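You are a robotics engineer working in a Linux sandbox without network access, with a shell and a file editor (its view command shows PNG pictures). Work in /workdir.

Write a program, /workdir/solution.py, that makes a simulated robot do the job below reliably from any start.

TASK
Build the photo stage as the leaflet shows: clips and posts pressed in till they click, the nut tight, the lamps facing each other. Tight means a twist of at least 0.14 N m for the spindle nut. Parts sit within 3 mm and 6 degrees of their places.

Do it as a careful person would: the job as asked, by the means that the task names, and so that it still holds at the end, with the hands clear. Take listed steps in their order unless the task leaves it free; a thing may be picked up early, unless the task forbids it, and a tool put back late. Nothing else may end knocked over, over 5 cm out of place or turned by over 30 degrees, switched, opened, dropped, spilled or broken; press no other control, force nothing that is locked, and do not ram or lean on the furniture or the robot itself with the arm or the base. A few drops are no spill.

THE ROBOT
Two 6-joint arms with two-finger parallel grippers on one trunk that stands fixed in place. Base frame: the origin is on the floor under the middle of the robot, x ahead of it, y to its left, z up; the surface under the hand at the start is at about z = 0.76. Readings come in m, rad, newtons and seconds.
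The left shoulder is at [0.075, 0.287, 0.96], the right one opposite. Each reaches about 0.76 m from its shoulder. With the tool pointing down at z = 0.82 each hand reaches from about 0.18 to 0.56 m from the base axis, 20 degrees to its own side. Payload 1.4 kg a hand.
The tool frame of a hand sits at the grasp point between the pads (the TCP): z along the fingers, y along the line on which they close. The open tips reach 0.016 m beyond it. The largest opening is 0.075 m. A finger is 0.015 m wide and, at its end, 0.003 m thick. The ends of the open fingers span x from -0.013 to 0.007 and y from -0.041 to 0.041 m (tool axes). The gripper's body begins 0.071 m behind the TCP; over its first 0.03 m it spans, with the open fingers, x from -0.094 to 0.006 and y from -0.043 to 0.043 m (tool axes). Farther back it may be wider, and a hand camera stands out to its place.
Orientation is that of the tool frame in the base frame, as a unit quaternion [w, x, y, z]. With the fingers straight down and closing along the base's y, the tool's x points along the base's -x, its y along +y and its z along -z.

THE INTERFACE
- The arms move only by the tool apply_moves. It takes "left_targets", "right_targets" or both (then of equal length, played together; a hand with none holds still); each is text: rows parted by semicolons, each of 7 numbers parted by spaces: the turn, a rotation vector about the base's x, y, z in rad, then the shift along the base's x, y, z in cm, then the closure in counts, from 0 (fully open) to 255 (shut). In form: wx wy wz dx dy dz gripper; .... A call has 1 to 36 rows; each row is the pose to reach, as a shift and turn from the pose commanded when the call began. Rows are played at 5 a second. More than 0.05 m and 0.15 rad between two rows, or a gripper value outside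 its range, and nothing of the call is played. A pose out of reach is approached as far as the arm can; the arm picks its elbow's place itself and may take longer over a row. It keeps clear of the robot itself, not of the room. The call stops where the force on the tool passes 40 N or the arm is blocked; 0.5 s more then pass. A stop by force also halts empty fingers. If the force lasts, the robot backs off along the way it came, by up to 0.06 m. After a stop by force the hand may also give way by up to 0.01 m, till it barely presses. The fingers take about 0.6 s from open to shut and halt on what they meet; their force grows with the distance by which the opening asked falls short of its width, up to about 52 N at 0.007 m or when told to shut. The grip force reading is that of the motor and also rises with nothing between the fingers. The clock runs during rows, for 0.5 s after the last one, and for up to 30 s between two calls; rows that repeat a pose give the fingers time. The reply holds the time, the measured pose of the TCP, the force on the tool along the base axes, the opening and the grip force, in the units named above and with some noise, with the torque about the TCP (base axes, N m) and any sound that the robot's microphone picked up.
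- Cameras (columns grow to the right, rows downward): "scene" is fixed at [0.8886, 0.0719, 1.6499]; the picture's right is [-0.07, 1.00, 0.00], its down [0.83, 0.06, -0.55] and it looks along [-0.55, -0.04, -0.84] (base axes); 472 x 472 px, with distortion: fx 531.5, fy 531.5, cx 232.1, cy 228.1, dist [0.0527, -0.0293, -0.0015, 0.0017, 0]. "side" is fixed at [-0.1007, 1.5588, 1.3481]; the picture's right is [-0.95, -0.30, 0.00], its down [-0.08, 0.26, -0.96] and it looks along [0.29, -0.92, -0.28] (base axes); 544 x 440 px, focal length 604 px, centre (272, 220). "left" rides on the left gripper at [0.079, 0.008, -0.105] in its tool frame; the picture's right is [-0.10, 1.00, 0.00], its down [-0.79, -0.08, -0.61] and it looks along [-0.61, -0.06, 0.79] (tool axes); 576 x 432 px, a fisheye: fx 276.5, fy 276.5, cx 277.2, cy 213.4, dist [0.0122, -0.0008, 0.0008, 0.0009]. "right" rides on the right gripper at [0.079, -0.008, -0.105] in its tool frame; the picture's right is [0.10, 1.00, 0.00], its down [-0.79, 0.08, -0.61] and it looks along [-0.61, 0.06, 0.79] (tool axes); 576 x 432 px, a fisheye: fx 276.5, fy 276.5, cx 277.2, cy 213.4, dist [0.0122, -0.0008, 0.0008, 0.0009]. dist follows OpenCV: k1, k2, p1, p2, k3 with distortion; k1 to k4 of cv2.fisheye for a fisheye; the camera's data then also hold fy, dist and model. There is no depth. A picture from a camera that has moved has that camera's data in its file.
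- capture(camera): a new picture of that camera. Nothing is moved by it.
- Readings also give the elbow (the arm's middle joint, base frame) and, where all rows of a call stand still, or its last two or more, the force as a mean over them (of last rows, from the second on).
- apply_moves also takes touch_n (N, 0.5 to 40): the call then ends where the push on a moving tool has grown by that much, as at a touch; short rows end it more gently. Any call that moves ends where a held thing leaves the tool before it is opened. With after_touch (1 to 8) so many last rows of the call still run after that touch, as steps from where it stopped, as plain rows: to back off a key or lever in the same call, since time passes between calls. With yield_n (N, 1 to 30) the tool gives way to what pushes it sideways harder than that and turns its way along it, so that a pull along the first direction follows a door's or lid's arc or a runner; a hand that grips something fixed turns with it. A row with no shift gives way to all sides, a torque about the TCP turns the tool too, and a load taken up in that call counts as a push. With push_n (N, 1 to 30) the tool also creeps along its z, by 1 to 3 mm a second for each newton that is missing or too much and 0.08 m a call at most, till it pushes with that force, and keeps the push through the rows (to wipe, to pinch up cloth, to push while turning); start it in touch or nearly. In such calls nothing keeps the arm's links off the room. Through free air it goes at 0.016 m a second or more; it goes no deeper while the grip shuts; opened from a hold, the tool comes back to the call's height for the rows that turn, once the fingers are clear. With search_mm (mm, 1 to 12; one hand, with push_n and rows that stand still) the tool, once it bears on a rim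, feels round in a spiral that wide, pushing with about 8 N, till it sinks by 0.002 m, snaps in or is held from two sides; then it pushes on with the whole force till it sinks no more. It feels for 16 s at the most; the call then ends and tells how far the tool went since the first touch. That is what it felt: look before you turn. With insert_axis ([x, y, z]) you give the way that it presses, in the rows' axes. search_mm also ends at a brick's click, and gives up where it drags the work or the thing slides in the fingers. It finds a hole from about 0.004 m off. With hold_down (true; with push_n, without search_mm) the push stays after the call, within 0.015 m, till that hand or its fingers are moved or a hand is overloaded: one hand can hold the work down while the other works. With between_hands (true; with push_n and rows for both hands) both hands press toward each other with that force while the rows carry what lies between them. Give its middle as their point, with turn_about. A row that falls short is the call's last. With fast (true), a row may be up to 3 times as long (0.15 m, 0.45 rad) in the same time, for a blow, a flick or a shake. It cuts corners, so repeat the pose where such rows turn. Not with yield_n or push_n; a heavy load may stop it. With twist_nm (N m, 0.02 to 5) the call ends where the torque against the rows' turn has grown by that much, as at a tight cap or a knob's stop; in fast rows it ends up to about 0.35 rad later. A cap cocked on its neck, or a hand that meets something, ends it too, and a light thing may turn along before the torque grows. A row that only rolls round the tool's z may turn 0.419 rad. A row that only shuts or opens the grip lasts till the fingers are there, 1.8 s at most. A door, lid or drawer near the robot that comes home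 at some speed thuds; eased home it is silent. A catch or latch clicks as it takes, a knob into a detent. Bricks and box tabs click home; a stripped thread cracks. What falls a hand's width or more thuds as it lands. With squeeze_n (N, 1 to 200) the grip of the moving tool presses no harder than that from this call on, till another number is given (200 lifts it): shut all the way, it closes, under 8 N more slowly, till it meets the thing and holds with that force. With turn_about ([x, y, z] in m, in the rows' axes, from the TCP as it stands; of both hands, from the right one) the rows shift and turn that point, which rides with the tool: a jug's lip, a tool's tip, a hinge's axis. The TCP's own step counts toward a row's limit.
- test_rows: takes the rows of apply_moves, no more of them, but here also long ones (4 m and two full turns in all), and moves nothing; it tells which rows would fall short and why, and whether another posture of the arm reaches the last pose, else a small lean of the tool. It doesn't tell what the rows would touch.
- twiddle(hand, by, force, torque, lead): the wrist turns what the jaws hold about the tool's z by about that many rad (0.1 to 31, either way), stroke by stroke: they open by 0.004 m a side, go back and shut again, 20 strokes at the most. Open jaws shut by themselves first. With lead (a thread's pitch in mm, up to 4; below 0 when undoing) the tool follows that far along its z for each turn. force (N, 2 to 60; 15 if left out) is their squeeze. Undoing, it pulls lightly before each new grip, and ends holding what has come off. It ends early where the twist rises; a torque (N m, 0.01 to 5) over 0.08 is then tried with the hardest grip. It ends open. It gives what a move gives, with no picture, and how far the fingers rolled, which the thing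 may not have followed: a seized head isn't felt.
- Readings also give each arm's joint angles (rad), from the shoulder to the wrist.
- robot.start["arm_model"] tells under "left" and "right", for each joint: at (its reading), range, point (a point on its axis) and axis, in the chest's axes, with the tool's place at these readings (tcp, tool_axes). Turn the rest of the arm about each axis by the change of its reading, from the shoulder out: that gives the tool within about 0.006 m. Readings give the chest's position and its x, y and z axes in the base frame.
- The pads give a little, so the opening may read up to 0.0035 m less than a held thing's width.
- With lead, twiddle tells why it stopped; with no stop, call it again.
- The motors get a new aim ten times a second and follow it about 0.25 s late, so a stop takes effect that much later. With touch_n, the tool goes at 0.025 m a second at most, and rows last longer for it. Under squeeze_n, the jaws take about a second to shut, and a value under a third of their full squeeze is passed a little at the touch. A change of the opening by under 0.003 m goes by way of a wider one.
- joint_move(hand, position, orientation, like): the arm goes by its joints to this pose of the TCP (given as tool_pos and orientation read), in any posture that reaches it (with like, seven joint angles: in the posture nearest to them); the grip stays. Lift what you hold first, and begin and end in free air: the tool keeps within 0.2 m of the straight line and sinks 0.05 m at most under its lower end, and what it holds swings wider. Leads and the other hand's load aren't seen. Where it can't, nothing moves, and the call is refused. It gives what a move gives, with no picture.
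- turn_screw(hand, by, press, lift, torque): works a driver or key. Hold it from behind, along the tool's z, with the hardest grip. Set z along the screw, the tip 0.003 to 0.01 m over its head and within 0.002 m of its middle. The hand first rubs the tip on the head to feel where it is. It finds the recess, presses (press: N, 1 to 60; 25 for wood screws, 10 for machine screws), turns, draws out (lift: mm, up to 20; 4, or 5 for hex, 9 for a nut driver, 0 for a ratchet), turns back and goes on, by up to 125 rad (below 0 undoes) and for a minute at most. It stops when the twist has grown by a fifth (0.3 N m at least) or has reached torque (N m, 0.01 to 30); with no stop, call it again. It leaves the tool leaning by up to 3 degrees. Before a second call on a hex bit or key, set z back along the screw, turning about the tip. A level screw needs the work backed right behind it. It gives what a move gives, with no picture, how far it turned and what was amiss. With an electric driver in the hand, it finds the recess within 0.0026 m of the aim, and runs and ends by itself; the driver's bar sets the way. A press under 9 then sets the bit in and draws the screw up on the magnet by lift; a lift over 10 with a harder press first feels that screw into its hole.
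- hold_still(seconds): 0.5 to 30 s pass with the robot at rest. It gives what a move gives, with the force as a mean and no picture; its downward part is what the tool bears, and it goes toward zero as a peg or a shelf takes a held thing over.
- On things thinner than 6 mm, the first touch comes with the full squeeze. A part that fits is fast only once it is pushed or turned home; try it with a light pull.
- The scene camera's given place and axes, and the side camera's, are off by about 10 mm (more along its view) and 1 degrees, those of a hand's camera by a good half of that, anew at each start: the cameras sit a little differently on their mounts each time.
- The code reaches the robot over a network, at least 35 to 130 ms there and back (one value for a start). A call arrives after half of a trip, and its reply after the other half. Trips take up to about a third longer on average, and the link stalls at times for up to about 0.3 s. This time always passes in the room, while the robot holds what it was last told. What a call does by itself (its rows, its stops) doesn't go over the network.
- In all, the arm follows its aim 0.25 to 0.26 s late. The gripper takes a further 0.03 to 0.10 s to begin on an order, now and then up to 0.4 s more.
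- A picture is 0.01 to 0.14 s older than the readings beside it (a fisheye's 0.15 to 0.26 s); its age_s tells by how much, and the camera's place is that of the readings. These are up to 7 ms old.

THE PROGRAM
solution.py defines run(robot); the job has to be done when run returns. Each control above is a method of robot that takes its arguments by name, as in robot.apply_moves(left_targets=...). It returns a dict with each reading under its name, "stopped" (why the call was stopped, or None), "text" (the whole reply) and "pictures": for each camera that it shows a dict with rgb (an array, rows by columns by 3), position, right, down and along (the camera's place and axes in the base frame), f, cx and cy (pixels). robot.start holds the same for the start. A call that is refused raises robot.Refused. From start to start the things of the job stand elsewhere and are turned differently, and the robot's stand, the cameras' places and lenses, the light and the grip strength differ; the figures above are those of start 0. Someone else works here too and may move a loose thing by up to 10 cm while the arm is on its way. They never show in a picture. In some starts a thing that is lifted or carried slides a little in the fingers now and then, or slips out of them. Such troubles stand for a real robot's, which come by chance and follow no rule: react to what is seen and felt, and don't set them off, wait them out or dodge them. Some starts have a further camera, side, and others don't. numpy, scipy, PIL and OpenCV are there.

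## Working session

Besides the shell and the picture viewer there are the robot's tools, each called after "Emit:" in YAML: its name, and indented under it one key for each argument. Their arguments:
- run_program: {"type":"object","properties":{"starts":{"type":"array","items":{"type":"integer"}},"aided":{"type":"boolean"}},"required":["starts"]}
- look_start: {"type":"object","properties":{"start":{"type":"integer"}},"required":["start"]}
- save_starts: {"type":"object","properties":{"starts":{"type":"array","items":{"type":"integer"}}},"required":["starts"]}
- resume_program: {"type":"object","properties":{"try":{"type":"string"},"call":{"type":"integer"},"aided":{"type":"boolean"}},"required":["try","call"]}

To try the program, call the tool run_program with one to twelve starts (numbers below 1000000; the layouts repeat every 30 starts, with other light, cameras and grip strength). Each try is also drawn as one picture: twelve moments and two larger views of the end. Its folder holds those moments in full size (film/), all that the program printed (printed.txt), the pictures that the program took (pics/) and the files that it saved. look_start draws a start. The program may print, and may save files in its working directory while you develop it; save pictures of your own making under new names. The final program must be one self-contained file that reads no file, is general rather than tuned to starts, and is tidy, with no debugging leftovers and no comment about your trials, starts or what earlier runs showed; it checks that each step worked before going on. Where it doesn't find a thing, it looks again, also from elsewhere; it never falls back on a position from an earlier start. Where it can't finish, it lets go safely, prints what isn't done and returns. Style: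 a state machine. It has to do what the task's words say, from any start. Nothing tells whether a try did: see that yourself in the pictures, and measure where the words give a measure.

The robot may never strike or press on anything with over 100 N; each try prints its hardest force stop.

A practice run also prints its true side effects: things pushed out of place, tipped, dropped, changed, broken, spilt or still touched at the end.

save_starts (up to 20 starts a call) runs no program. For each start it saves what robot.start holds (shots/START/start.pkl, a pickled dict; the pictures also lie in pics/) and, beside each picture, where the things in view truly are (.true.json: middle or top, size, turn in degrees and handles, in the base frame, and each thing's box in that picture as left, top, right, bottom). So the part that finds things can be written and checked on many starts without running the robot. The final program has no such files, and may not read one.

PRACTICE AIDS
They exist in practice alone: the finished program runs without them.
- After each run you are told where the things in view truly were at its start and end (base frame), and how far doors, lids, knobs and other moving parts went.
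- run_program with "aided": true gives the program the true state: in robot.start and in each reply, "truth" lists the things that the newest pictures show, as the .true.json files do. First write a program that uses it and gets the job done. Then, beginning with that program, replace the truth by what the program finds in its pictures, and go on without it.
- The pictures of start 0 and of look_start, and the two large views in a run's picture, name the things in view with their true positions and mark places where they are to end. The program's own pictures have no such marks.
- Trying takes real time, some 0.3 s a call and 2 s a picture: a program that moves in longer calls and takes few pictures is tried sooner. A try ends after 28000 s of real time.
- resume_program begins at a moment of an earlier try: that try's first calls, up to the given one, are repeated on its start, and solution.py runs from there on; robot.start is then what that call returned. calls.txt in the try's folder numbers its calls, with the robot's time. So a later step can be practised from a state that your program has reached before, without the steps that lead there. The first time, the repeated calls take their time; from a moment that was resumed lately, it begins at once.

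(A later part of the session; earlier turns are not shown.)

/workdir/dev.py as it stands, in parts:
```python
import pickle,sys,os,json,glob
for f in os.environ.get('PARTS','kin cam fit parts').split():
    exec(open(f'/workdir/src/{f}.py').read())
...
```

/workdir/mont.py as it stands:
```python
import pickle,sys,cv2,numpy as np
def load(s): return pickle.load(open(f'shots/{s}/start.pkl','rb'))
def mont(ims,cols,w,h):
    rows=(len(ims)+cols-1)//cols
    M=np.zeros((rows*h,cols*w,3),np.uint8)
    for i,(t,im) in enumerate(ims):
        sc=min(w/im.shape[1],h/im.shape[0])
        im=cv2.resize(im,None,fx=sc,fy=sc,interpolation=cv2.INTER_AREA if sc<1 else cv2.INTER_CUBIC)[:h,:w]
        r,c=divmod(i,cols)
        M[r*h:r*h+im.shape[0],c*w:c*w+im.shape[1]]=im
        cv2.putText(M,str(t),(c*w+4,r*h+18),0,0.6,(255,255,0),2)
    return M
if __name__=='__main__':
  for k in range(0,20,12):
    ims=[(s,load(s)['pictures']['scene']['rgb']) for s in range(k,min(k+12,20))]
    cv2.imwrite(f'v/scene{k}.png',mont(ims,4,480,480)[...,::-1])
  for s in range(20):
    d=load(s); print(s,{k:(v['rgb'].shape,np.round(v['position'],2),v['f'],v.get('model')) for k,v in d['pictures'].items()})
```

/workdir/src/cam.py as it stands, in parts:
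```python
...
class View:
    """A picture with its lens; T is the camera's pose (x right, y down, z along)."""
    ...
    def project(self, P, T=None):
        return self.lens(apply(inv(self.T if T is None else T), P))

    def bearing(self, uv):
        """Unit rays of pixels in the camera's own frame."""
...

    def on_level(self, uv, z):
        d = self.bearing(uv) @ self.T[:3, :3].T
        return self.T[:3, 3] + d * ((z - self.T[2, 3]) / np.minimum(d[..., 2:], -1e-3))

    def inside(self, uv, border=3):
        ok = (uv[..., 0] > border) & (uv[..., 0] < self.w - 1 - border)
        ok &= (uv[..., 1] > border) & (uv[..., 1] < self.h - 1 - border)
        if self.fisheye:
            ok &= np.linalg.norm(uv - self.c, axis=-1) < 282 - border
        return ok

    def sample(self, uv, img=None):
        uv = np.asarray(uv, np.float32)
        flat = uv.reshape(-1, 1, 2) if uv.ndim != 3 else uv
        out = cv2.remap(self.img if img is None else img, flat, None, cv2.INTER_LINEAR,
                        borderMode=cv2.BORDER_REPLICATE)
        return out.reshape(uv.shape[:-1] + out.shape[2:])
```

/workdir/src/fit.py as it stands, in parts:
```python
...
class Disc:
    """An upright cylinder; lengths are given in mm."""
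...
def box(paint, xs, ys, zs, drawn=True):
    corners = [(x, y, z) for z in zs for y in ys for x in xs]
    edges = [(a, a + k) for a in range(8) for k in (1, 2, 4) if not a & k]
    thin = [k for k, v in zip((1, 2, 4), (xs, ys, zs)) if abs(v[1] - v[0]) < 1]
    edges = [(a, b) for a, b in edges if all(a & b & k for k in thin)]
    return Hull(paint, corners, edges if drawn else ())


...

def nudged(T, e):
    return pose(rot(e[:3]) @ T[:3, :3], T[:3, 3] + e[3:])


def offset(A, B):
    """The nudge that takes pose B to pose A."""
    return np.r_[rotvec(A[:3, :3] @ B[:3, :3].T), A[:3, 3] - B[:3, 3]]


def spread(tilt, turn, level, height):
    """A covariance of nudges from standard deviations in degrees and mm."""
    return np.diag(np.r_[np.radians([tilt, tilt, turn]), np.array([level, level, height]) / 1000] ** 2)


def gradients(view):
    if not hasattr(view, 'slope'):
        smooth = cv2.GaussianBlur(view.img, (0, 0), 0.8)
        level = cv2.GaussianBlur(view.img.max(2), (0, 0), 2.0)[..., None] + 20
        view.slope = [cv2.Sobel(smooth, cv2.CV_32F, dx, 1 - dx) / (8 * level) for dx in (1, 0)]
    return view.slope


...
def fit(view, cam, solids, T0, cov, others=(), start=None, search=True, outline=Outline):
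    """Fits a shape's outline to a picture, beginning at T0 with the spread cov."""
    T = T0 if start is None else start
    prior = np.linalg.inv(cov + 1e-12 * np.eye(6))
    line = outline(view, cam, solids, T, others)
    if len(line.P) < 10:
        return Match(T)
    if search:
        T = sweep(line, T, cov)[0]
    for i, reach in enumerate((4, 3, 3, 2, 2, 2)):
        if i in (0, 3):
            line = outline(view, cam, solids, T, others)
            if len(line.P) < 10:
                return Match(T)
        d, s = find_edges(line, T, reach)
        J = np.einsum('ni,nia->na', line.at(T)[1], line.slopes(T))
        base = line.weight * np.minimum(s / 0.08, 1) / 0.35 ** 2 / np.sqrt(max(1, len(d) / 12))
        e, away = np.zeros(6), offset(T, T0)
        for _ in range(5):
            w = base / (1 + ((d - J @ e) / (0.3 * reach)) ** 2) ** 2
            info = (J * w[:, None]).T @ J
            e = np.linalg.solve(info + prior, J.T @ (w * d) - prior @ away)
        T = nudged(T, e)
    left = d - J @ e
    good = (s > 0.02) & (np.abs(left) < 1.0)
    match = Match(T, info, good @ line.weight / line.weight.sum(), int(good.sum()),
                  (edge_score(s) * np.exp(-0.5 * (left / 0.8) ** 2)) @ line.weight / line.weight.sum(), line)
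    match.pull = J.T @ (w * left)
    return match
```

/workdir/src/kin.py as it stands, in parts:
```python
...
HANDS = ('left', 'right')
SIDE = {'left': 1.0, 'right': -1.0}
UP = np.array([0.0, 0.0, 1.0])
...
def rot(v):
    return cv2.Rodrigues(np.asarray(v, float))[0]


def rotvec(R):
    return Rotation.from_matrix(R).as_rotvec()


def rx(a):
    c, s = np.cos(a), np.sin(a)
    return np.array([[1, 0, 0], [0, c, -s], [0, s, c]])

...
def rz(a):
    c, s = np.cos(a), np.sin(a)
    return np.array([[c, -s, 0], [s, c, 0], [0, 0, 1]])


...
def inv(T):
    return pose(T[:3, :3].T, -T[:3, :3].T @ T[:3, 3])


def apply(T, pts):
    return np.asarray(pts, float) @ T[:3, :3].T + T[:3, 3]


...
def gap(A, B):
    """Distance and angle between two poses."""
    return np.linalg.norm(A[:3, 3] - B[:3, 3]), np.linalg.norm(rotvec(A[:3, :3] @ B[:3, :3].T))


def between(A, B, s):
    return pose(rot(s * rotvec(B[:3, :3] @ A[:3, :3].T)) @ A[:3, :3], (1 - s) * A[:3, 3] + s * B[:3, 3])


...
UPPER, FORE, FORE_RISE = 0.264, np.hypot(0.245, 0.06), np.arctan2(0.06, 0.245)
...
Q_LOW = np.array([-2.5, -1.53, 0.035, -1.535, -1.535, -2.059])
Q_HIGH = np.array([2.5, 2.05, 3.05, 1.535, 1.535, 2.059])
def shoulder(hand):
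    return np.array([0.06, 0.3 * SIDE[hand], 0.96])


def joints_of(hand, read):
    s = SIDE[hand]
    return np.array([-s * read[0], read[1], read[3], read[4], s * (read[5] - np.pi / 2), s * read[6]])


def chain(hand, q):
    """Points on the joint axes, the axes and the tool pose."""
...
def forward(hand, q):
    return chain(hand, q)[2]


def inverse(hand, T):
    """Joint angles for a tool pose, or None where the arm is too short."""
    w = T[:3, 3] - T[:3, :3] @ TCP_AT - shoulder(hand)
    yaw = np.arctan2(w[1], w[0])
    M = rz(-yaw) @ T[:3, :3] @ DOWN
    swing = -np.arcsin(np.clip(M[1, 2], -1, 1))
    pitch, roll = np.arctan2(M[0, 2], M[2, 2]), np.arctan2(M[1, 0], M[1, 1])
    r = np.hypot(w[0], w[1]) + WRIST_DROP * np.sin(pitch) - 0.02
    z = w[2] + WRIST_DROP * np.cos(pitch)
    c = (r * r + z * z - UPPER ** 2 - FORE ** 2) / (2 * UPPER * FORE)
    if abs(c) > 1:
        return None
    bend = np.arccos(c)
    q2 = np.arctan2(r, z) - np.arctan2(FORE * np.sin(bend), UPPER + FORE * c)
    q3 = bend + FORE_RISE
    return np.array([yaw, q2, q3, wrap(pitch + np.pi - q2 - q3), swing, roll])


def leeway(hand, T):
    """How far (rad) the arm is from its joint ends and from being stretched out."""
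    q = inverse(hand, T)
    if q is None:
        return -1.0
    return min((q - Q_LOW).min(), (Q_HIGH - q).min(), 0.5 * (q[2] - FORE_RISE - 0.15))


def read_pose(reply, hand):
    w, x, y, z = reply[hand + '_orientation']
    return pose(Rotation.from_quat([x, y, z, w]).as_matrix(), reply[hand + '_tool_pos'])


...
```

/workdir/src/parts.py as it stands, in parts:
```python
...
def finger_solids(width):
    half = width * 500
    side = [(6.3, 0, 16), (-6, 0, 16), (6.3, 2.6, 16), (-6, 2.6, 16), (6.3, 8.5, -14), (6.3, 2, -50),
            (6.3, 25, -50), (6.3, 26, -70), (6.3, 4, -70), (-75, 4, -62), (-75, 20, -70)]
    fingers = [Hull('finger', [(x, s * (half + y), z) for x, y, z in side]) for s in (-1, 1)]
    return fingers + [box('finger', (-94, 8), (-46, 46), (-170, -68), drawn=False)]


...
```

```bash
cd /workdir && python - <<'E'
import re
s=open('src/kin.py').read()
s=s.replace('''def inverse(hand, T):''','''def jacobian(hand, q, at=None):
    """Turn and shift of the tool (or of a point that rides with it) for each joint."""
    points, axes, T = chain(hand, q)
    return np.vstack([axes.T, np.cross(axes, (T[:3, 3] if at is None else at) - points).T])


def weight_torque(hand, q):
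    """Roughly what the links' weight does to each joint, in N m."""
    P, axes, T = chain(hand, q)
    links = [(1, 1.2, (P[1] + P[2]) / 2), (2, 1.0, (P[2] + P[3]) / 2), (3, 0.45, (P[3] + P[4]) / 2),
             (5, 1.0, apply(T, [-0.035, 0, -0.1]))]
    return sum(9.81 * mass * (np.arange(6) <= last) * (axes * np.cross(UP, centre - P)).sum(1)
               for last, mass, centre in links)


def inverse(hand, T):''')
s=s[:s.index('def leeway(hand, T)')]+'''def leeway(q):
    """How far (rad) the arm is from its joint ends and from being stretched out."""
    if q is None:
        return -1.0
    return min((q - Q_LOW).min(), (Q_HIGH - q).min(), 0.5 * (q[2] - FORE_RISE - 0.15))


'''+s[s.index('def read_pose'):]
s=s.replace('''def between(A, B, s):''','''def nudged(T, e):
    """A pose turned about its own origin by e[:3] and shifted by e[3:]."""
    return pose(rot(e[:3]) @ T[:3, :3], T[:3, 3] + e[3:])


def offset(A, B):
    """The nudge that takes pose B to pose A."""
    return np.r_[rotvec(A[:3, :3] @ B[:3, :3].T), A[:3, 3] - B[:3, 3]]


def spread(tilt, turn, level, height):
    """A covariance of nudges from standard deviations in degrees and mm."""
    return np.diag(np.r_[np.radians([tilt, tilt, turn]), np.array([level, level, height]) / 1000] ** 2)


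def between(A, B, s):''')
s=s.replace('''def rotvec(R):
    return Rotation.from_matrix(R).as_rotvec()
''','''def rotvec(R):
    v = np.array([R[2, 1] - R[1, 2], R[0, 2] - R[2, 0], R[1, 0] - R[0, 1]]) / 2
    sin, cos = np.sqrt(v @ v), (R[0, 0] + R[1, 1] + R[2, 2] - 1) / 2
    if cos < -0.9:
        return Rotation.from_matrix(R).as_rotvec()
    return v * (np.arctan2(sin, cos) / sin if sin > 1e-9 else 1.0)
''')
open('src/kin.py','w').write(s)
s=open('src/fit.py').read()
s=s[:s.index('def nudged(T, e)')]+s[s.index('def gradients(view)'):]
s=s.replace("    match.pull = J.T @ (w * left)\n","    match.pull = J.T @ (w * left) + info @ offset(T, T0)\n")
open('src/fit.py','w').write(s)
E
cat > src/arm.py <<'E'


# ---------------------------------------------------------------- driving a soft arm

FRICTION_AHEAD = np.array([7, 18, 18, 23, 17, 16]) / 1000
FRICTION_BACK = np.array([7, 25, 22, 23, 17, 16]) / 1000
STIFFNESS = np.array([80.0, 80.0, 80.0, 10.0, 10.0, 10.0])
OPENING = 0.075


class Trouble(Exception):
    """A step that did not work out."""


class Arm:
    """Sends joint aims as rows, and leads each joint by as much as its friction holds it back."""

    def __init__(self, robot, hand):
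        self.robot, self.hand = robot, hand
        self.ahead, self.back = FRICTION_AHEAD.copy(), FRICTION_BACK.copy()
        self.grip, self.aim, self.sure = 0, None, False
        self.read(robot.start)

    def read(self, reply):
        hand = self.hand
        q = joints_of(hand, reply[hand + '_joint angles'])
        weights = np.r_[[0.4] * 3, [4.0] * 3][:, None]
        J = jacobian(hand, q) * weights
        miss = offset(read_pose(reply, hand), forward(hand, q)) * weights[:, 0]
        self.q = q + np.linalg.solve(J.T @ J + np.eye(6), J.T @ miss)
        self.aim = self.q if self.aim is None else self.aim
        self.width = reply[hand + '_width']
        self.reply = reply
        lag = self.aim - self.q
        self.play = np.clip(lag / np.array([0.005, 0.02, 0.02, 0.02, 0.015, 0.015]), -1, 1)
        self.strain = lag - np.clip(lag, -1.2 * FRICTION_BACK, 1.2 * FRICTION_AHEAD)
        self.load = weight_torque(hand, self.q) - STIFFNESS * self.strain

    def anchor(self):
        """Makes the commanded pose known by going to the present pose in free air."""
        T = forward(self.hand, self.q)
        x, y, z, w = Rotation.from_matrix(T[:3, :3]).as_quat()
        reply = self.robot.joint_move(hand=self.hand, position=T[:3, 3].tolist(), orientation=[w, x, y, z])
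        self.aim, self.sure = self.q, True
        self.read(reply)

    def send(self, aims, grip=None, **options):
        """Plays joint aims, one a row; tells whether they ran to their end."""
        self.grip = self.grip if grip is None else grip
        steps, last = [], self.aim
        for aim in aims:
            far, turn = gap(forward(self.hand, last), forward(self.hand, aim))
            n = int(max(far / 0.04, turn / 0.13)) + 1
            steps += [last + (aim - last) * (i + 1) / n for i in range(n)]
            last = aim
        for i in range(0, len(steps), 36):
            start = forward(self.hand, self.aim)
            rows = [offset(forward(self.hand, q), start) * [1, 1, 1, 100, 100, 100] for q in steps[i:i + 36]]
            text = ';'.join(' '.join('%.6f' % v for v in row) + ' %d' % self.grip for row in rows)
            reply = self.robot.apply_moves(**{self.hand + '_targets': text}, **options)
            whole = not reply['stopped'] and not any('out of reach' in key for key in reply)
            self.aim = steps[i:i + 36][-1]
            self.read(reply)
            if not whole:
                self.aim, self.sure = self.q, False
                self.read(reply)
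                return False
        return True

    def lead(self, goals):
        """The aims that bring the joints through these angles."""
        at, aim, aims = self.q, self.aim - self.strain, []
        for goal in goals:
            moves = np.abs(goal - at) > 0.0006
            aim = np.where(moves, goal + np.where(goal > at, self.ahead, -self.back), aim)
            at = np.where(moves, goal, at)
            aims.append(aim)
        return aims

    def follow(self, goals, grip=None):
        """Goes through joint angles in free air, and learns the friction from where the joints stop."""
        before, aims = self.q, self.lead(goals)
        if not self.send(aims + aims[-1:], grip):
            return False
        lag, wanted = self.aim - self.q, aims[-1] - goals[-1]
        tried = np.abs(goals[-1] - before) > 0.0006
        self.ahead = np.where(tried & (wanted == self.ahead) | tried & np.isclose(wanted, self.ahead),
                              np.clip(lag, 0.3 * FRICTION_AHEAD, 1.8 * FRICTION_AHEAD), self.ahead)
        self.back = np.where(tried & np.isclose(wanted, -self.back),
                             np.clip(-lag, 0.3 * FRICTION_BACK, 1.8 * FRICTION_BACK), self.back)
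        return True

    def rest(self, rows=2):
        return self.send([self.aim] * rows)

    def open_to(self, width):
        self.send([self.aim] * 4, int(round(255 * np.clip(1 - width / OPENING, 0, 1))))

    def shut(self, force):
        self.send([self.aim] * 7, 255, squeeze_n=force)
E
sed -i 's/tried & (wanted == self.ahead) | tried & np.isclose/tried \& np.isclose/' src/arm.py
cat > src/world.py <<'E'


# ---------------------------------------------------------------- what is known of the arms and the things
# One Kalman filter holds each arm's errors and each thing's pose. An arm's errors are: joint offsets,
# give under load, play, shift and tilt of its foot, the camera's mount, and a rest that changes as it moves.

OFFSETS, GIVE, PLAY, FOOT, MOUNT, REST = (slice(a, b) for a, b in zip((0, 6, 12, 18, 23, 29), (6, 12, 18, 23, 29, 35)))
ARM_ERRORS = np.r_[[0] * 6, 1, 2, 2, 7, 7, 7, -3, -1.6, -0.5, -2, -3.3, -4.6, [0] * 17] / 1000
ARM_SPREAD = np.r_[[35] * 6, 1, 1.5, 1.5, 4, 4, 4, [2] * 6, 15, 15, 8, 8, 8, 6, 6, 6, 5, 5, 5,
                   2.5, 2.5, 2.5, 0.6, 0.6, 0.6] / 1000


def camera_mount(hand):
    s = SIDE[hand]
    u, _, vt = np.linalg.svd(np.array([[-0.0975 * s, 0.9952, 0], [-0.7868, -0.0770 * s, -0.6123],
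                                       [-0.6093, -0.0597 * s, 0.7907]]).T)
    return pose(u @ vt, [0.079, 0.0077 * s, -0.1046])


MOUNTS = {hand: camera_mount(hand) for hand in HANDS}


class Thing:
    """A thing of some kind; T is its pose on its parent, which is the room (None), a hand or another thing."""

    def __init__(self, kind, k):
        self.kind, self.k, self.solids = kind, k, SHAPES[kind]
        self.parent, self.T, self.found = None, np.eye(4), False


class World:
    def __init__(self, arms):
        self.arms, self.things = arms, []
        self.k = {hand: np.arange(35) + 35 * i for i, hand in enumerate(HANDS)}
        self.errors = {hand: ARM_ERRORS.copy() for hand in HANDS}
        self.P = np.diag(np.tile(ARM_SPREAD, 2) ** 2)
        self.seen_at = {hand: arms[hand].q for hand in HANDS}

    def add(self, kind):
        n = len(self.P)
        self.P = np.pad(self.P, (0, 6))
        self.things.append(Thing(kind, np.arange(n, n + 6)))
        return self.things[-1]

    def put(self, thing, parent, T, cov):
        """Notes where a thing is, and forgets what was known of its pose."""
        thing.parent, thing.T, thing.found = parent, T, True
        self.P[thing.k], self.P[:, thing.k] = 0, 0
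        self.P[np.ix_(thing.k, thing.k)] = cov

    def loosen(self, thing, cov):
        self.P[np.ix_(thing.k, thing.k)] += cov

    def foot(self, hand, x):
        return nudged(pose(None, shoulder(hand)), np.r_[x[FOOT][:2], 0, x[FOOT][2:]]) @ pose(None, -shoulder(hand))

    def tool(self, hand, e=0):
        """The true pose of a tool, as far as it is known; e is added to the arm's errors."""
        arm, x = self.arms[hand], self.errors[hand] + e
        angles = arm.q + x[OFFSETS] + x[GIVE] * arm.load + x[PLAY] * arm.play
        return nudged(self.foot(hand, x) @ forward(hand, angles), x[REST])

    def joints_for(self, hand, T, exact=True):
        """The readings at which a tool truly has the pose T, or None."""
        x = self.errors[hand]
        angles = inverse(hand, inv(self.foot(hand, x)) @ nudged(T, -x[REST]))
        if angles is None:
            return None
        q = angles - x[OFFSETS]
        return q - x[GIVE] * weight_torque(hand, q) - x[PLAY] * self.arms[hand].play if exact else q

    def pose(self, who, e=None):
        """Pose in the room of a hand or a thing; e is added to the state."""
        if who is None:
            return np.eye(4)
        if who in HANDS:
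            return self.tool(who, 0 if e is None else e[self.k[who]])
        return self.pose(who.parent, e) @ (who.T if e is None else nudged(who.T, e[who.k]))

    def mount(self, hand, e=None):
        return nudged(MOUNTS[hand], self.errors[hand][MOUNT] + (0 if e is None else e[self.k[hand][MOUNT]]))

    def camera(self, hand, e=None):
        return self.pose(hand, e) @ self.mount(hand, e)

    def states_of(self, who):
        return [] if who is None else list(self.k[who]) if who in HANDS else list(who.k) + self.states_of(who.parent)

    def slopes(self, function, *whom):
        """How a pose, given as a function of the state, moves with the states of hands and things."""
        H, T = np.zeros((6, len(self.P))), function(None)
        for k in set(sum((self.states_of(who) for who in whom), [])):
            e = np.zeros(len(self.P))
            e[k] = 1e-5
            H[:, k] = offset(function(e), T) / 1e-5
        return H

    def sight(self, hand, thing):
        """How a thing would seem to move before a hand's camera with the states."""
        cam = self.camera(hand)
        return self.slopes(lambda e: cam @ inv(self.camera(hand, e)) @ self.pose(thing, e), hand, thing)

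    def age(self):
        """Lets each arm's rest error fade with the way that the arm has gone."""
        for hand, arm in self.arms.items():
            keep, k = np.exp(-np.linalg.norm(arm.q - self.seen_at[hand]) / 0.6), self.k[hand][REST]
            self.errors[hand][REST] *= keep
            self.P[k] *= keep
            self.P[:, k] *= keep
            self.P[k, k] += (1 - keep ** 2) * ARM_SPREAD[REST] ** 2
            self.seen_at[hand] = arm.q

    def learn(self, H, info, pull, noise):
        """Takes in a measurement of H times the state, given by its information and its pull."""
        damp = np.linalg.inv(np.eye(len(info)) + info @ noise)
        info, pull = damp @ info, damp @ pull
        cross = self.P @ H.T
        gain = cross @ np.linalg.inv(np.eye(len(info)) + info @ H @ cross)
        e = gain @ pull
        self.P -= gain @ info @ cross.T
        self.P = (self.P + self.P.T) / 2
        for hand in HANDS:
            self.errors[hand] += e[self.k[hand]]
        for thing in self.things:
            thing.T = nudged(thing.T, e[thing.k])

    def bodies(self, but=None):
        """All that could hide a thing from a camera."""
        hands = [(finger_solids(arm.width), self.pose(hand)) for hand, arm in self.arms.items()]
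        return hands + [(t.solids, self.pose(t)) for t in self.things if t.found and t is not but]

    def match(self, view, thing, start=None, search=True, wider=0):
        """Fits a thing's outline to a picture near where it is thought to be."""
        H = self.sight(view.hand, thing)
        cov = 2 * H @ self.P @ H.T + spread(0.3, 0.3, 0.4, 0.4) + wider
        match = fit(view, self.camera(view.hand), thing.solids, self.pose(thing), cov, self.bodies(thing),
                    start, search)
        match.H = H
        return match

    def believe(self, view, thing, match):
        """Takes in a match; blur makes a thing's size, and so its distance, the less sure the smaller it is."""
        ray = match.T[:3, 3] - self.camera(view.hand)[:3, 3]
        pixels = np.ptp(match.line.at(match.T)[0], axis=0).max() / 2 + 1
        noise = np.diag(np.r_[[0.1 / pixels] * 3, [0.1 * np.linalg.norm(ray) / view.f[0]] * 3] ** 2)
        noise[3:, 3:] += np.outer(ray, ray) * (0.25 / pixels) ** 2
        self.learn(match.H, match.info, match.pull, noise)

    def check_mount(self, view):
        """Learns how a camera sits from the open fingers in its picture."""
        hand = view.hand
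        cam = self.mount(hand)
        H = self.slopes(lambda e: cam @ inv(self.mount(hand, e)), hand)
        match = fit(view, cam, self.arms[hand].width, np.eye(4), 2 * H @ self.P @ H.T + spread(0.1, 0.1, 0.3, 0.3),
                    outline=FingerOutline)
        if match.quality > 0.8:
            self.learn(H, match.info, match.pull, spread(0.05, 0.05, 0.1, 0.1))
        return match.quality > 0.8
E
cat >> src/parts.py <<'E'


# ---------------------------------------------------------------- the kit
# The base's frame lies in the middle of its top, x to the back, y to the left.

TABLE, BOARD, BASE_TOP = 0.760, 0.766, 0.788
SPINDLE = (-12, 0)
POST_SOCKETS = ((-45, 100), (-45, -100))
CLIP_SOCKETS = ((65.7, 55.9), (65.7, -55.9))


def base_solids():
    solids = [box('plate', (-84.5, 84.5), (-119.2, 119.2), (-22, 0)), Disc('steel', 3.8, 0, 36.6, SPINDLE)]
    for (px, py), (x, y) in zip(POST_SOCKETS, CLIP_SOCKETS):
        solids += [Disc('white', 9.36, 0, 0.05, (px, py)), Disc('black', 5.18, 0, 0.1, (px, py)),
                   box('white', (x - 9.69, x + 9.69), (y - 12.48, y + 12.48), (0, 0.05)),
                   box('black', (x - 5.05, x + 5.05), (y - 8.29, y + 8.29), (0, 0.1))]
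    return solids


SHAPES = {'base': base_solids()}
E
cat > src/find.py <<'E'


# ---------------------------------------------------------------- finding things in pictures

def socket_spots(view):
    """Pixels of dark holes within bright, colourless rims, the clearest first."""
    grey = view.img.min(2)
    spots = []
    for size in (7, 13, 25):
        shut = cv2.morphologyEx(grey, cv2.MORPH_CLOSE, cv2.getStructuringElement(cv2.MORPH_ELLIPSE, (size, size)))
        opened = cv2.morphologyEx(shut, cv2.MORPH_OPEN, np.ones((2 * size + 5, 2 * size + 5), np.uint8))
        holes = ((shut - grey > 0.4 * shut) & (shut > 1.25 * opened + 12)).astype(np.uint8)
        n, labels, stats, centres = cv2.connectedComponentsWithStats(holes)
        for i in range(1, n):
            x, y, w, h, area = stats[i]
            if area < max(4, 0.5 * w * h) or max(w, h) > 2.2 * size or not view.inside(centres[i], 6):
                continue
            a = np.linspace(0, 2 * np.pi, 16, endpoint=False)
            ring = np.c_[np.cos(a) * (w + 1), np.sin(a) * (h + 1)] / 2
            cuts = view.sample(centres[i] + np.linspace(0.9, 3.2, 14)[:, None, None] * ring, grey)
            rim, ground = cuts[:9].max(0), cuts[7:].min(0)
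            clear = np.percentile((rim - np.maximum(ground, grey[labels == i].min())) / (rim + 10), 20)
            if clear > 0.15:
                spots.append((clear, centres[i]))
    kept = []
    for _, uv in sorted(spots, key=lambda spot: -spot[0]):
        if all(np.linalg.norm(uv - other) > 6 for other in kept):
            kept.append(uv)
    return np.array(kept[:14]).reshape(-1, 2)


def base_guesses(view, cam):
    """Poses of the base at which three or four of its sockets lie on spots, the best first."""
    uv = socket_spots(view)
    uv = uv[(view.bearing(uv) @ cam[2, :3]) < -0.2]
    at = view.on_level(uv, BASE_TOP, cam)[:, :2] @ [1, 1j]
    marks = np.array(POST_SOCKETS + CLIP_SOCKETS) @ [0.001, 0.001j]
    guesses = {}
    for i, j in itertools.permutations(range(len(at)), 2):
        for a, b in itertools.combinations(range(4), 2):
            turn = (at[j] - at[i]) / (marks[b] - marks[a])
            miss = np.abs(at[i] + turn * (marks[:, None] - marks[a]) - at)
            hit, nearest = miss.min(1) < 0.02, miss.argmin(1)
            if abs(np.log(abs(turn))) < 0.25 and hit.sum() >= 3:
                centre = at[i] - turn * marks[a]
                T = pose(rz(np.angle(turn)), [centre.real, centre.imag, BASE_TOP])
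                guesses[tuple(np.where(hit, nearest, -1))] = T
    ranked = []
    for pairs, T0 in guesses.items():
        pairs, T = np.array(pairs), T0
        P, goal = np.c_[marks.real, marks.imag, np.zeros(4)][pairs >= 0], uv[pairs[pairs >= 0]]
        prior = np.linalg.inv(spread(3, 20, 50, 20))
        for _ in range(5):
            now = view.project(apply(T, P), cam).ravel()
            J = np.array([view.project(apply(nudged(T, e), P), cam).ravel() - now for e in np.eye(6) * 1e-5]).T / 1e-5
            T = nudged(T, np.linalg.solve(J.T @ J + prior, J.T @ (goal.ravel() - now) - prior @ offset(T, T0)))
        cost = ((view.project(apply(T, P), cam) - goal) ** 2).sum() + offset(T, T0) @ prior @ offset(T, T0)
        ranked.append((cost - 10 * len(P), T))
    return [T for _, T in sorted(ranked, key=lambda guess: guess[0])[:4]]
E
python - <<'E'
s=open('/workdir/src/cam.py').read()
s=s.replace('''    def on_level(self, uv, z):
        d = self.bearing(uv) @ self.T[:3, :3].T
        return self.T[:3, 3] + d * ((z - self.T[2, 3]) / np.minimum(d[..., 2:], -1e-3))''','''    def on_level(self, uv, z, T):
        d = self.bearing(uv) @ T[:3, :3].T
        return T[:3, 3] + d * ((z - T[2, 3]) / np.minimum(d[..., 2:], -1e-3))''')
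open('/workdir/src/cam.py','w').write(s)
s=open('/workdir/src/kin.py').read()
open('/workdir/src/kin.py','w').write('import itertools\n\n'+s)
s=open('/workdir/dev.py').read()
s=s.replace("'kin cam fit parts'","'kin cam fit parts arm world find'")
open('/workdir/dev.py','w').write(s)
E
cat > t1.py <<'E'
from dev import *
import time
def truth(s):
    T={}
    for c in ['scene','left','right','side']:
        try: d=json.load(open(f'shots/{s}/pics/000_{c}.true.json'))
        except: continue
        for t in d['things']: T[(t['name'],tuple(t['centre']))]=t
    return list(T.values())
if __name__=='__main__':
  for s in range(40):
    d=load(s);b=[t for t in truth(s) if t['name']=='stage base'][0];out=[]
    for h in HANDS:
        v=View(d['pictures'][h]);t=time.time();n=len(socket_spots(v))
        G=base_guesses(v,v.T)
        M=[fit(v,v.T,SHAPES['base'],T,spread(2,1,3,5),[(finger_solids(.075),read_pose(d,h))]) for T in G]
        m=max(M,key=lambda m:m.quality) if M else None
        out.append(f"{n:2d} {len(G)} "+(f"{m.quality:.2f} {np.round((m.T[:3,3]-b['centre'])*1000)}" if m else '-'))
    print(s,' | '.join(out))
E
python t1.py
```

```text
0 10 3 0.71 [ 2.  6. -3.] |  8 1 0.44 [  79. -124.  -13.]
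1  8 2 0.64 [-7. 18. -2.] |  5 0 -
2 14 4 0.76 [-12.   4.  -5.] | 14 2 0.75 [-7. 11.  2.]
3  6 0 - | 14 3 0.72 [-12.  -8. -14.]
4  5 0 - |  5 0 -
5 14 4 0.73 [ 6. -2.  2.] |  8 2 0.75 [-0. 15. -5.]
6 14 4 0.89 [-23.  -8. -11.] |  4 2 0.69 [-17.   4. -14.]
7 10 2 0.70 [ -8. -22. -14.] | 12 4 0.77 [18.  5. 16.]
8 11 4 0.76 [  8. -17.  -8.] |  8 3 0.39 [  36. -286.   18.]
9 13 4 0.77 [ -2.  -1. -13.] |  9 4 0.69 [-10.   0.  -5.]
10 13 4 0.80 [ 15. -10.  -9.] |  8 2 0.72 [ -2.  -4. -18.]
11 11 4 0.75 [-10.   4.   1.] |  7 0 -
12 11 4 0.69 [ -5.  -2. -19.] | 14 1 0.81 [-19.  -3. -24.]
13 14 4 0.80 [-1.  4. -8.] |  9 2 0.84 [ 6.  1. -9.]
14 14 4 0.82 [ -3. -25.   4.] | 12 2 0.78 [  7.  -1. -19.]
15 12 2 0.75 [-14.  15.  -6.] | 12 2 0.78 [ -7.  -8. -11.]
16 13 4 0.75 [ -8.   8. -15.] | 10 4 0.79 [-44.  15.   1.]
17 13 4 0.73 [  9. -23.  14.] | 14 3 0.74 [ 10.  -8. -22.]
18 14 4 0.69 [ 2. -3. -3.] |  9 1 0.33 [  28. -121.   32.]
19 11 4 0.64 [-17.   1. -12.] | 14 2 0.71 [ 3. 11. 15.]
20 14 4 0.81 [19.  6. -1.] |  5 2 0.73 [-38.  -6. -19.]
21  9 2 0.68 [ -9.   3. -22.] |  9 3 0.51 [ 92. -64. -10.]
22  3 0 - |  4 0 -
23 14 4 0.68 [  2. -30. -15.] | 13 4 0.74 [22. 10. -1.]
24  2 0 - | 10 0 -
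25 14 4 0.84 [-7.  0. -7.] |  5 0 -
26 14 4 0.79 [-3. 19. -9.] |  8 0 -
27 13 2 0.77 [-14.   6. -13.] |  6 3 0.81 [  6.  -6. -11.]
28 14 4 0.80 [ -4.  -6. -22.] |  9 2 0.63 [-11.  -7. -29.]
29  8 2 0.44 [  17. -183.   16.] |  6 2 0.79 [14.  4.  4.]
30  9 2 0.76 [-11.  12.  -3.] |  5 2 0.35 [ 237. -135.    8.]
31 14 2 0.73 [ -9.  20. -17.] |  8 2 0.70 [18.  6. -6.]
32  9 3 0.70 [-19.   2.  -7.] | 13 1 0.74 [-20.   6.   6.]
33  8 4 0.67 [ 3. 30. -6.] |  7 1 0.66 [-11.  -7.  -6.]
34 10 4 0.83 [13. -1. 14.] | 13 4 0.81 [  3.  -5. -21.]
35  9 2 0.76 [-41.  -4. -25.] | 14 4 0.80 [-5. 19.  5.]
36  8 3 0.76 [-28.  -1.   1.] |  4 0 -
37 11 4 0.84 [  7.   3. -10.] | 14 4 0.76 [21. 10. 18.]
38 14 4 0.81 [  2. -13.  -4.] | 10 2 0.73 [  3.  -6. -13.]
39  9 3 0.73 [ -3. -13.  -4.] |  1 0 -
```

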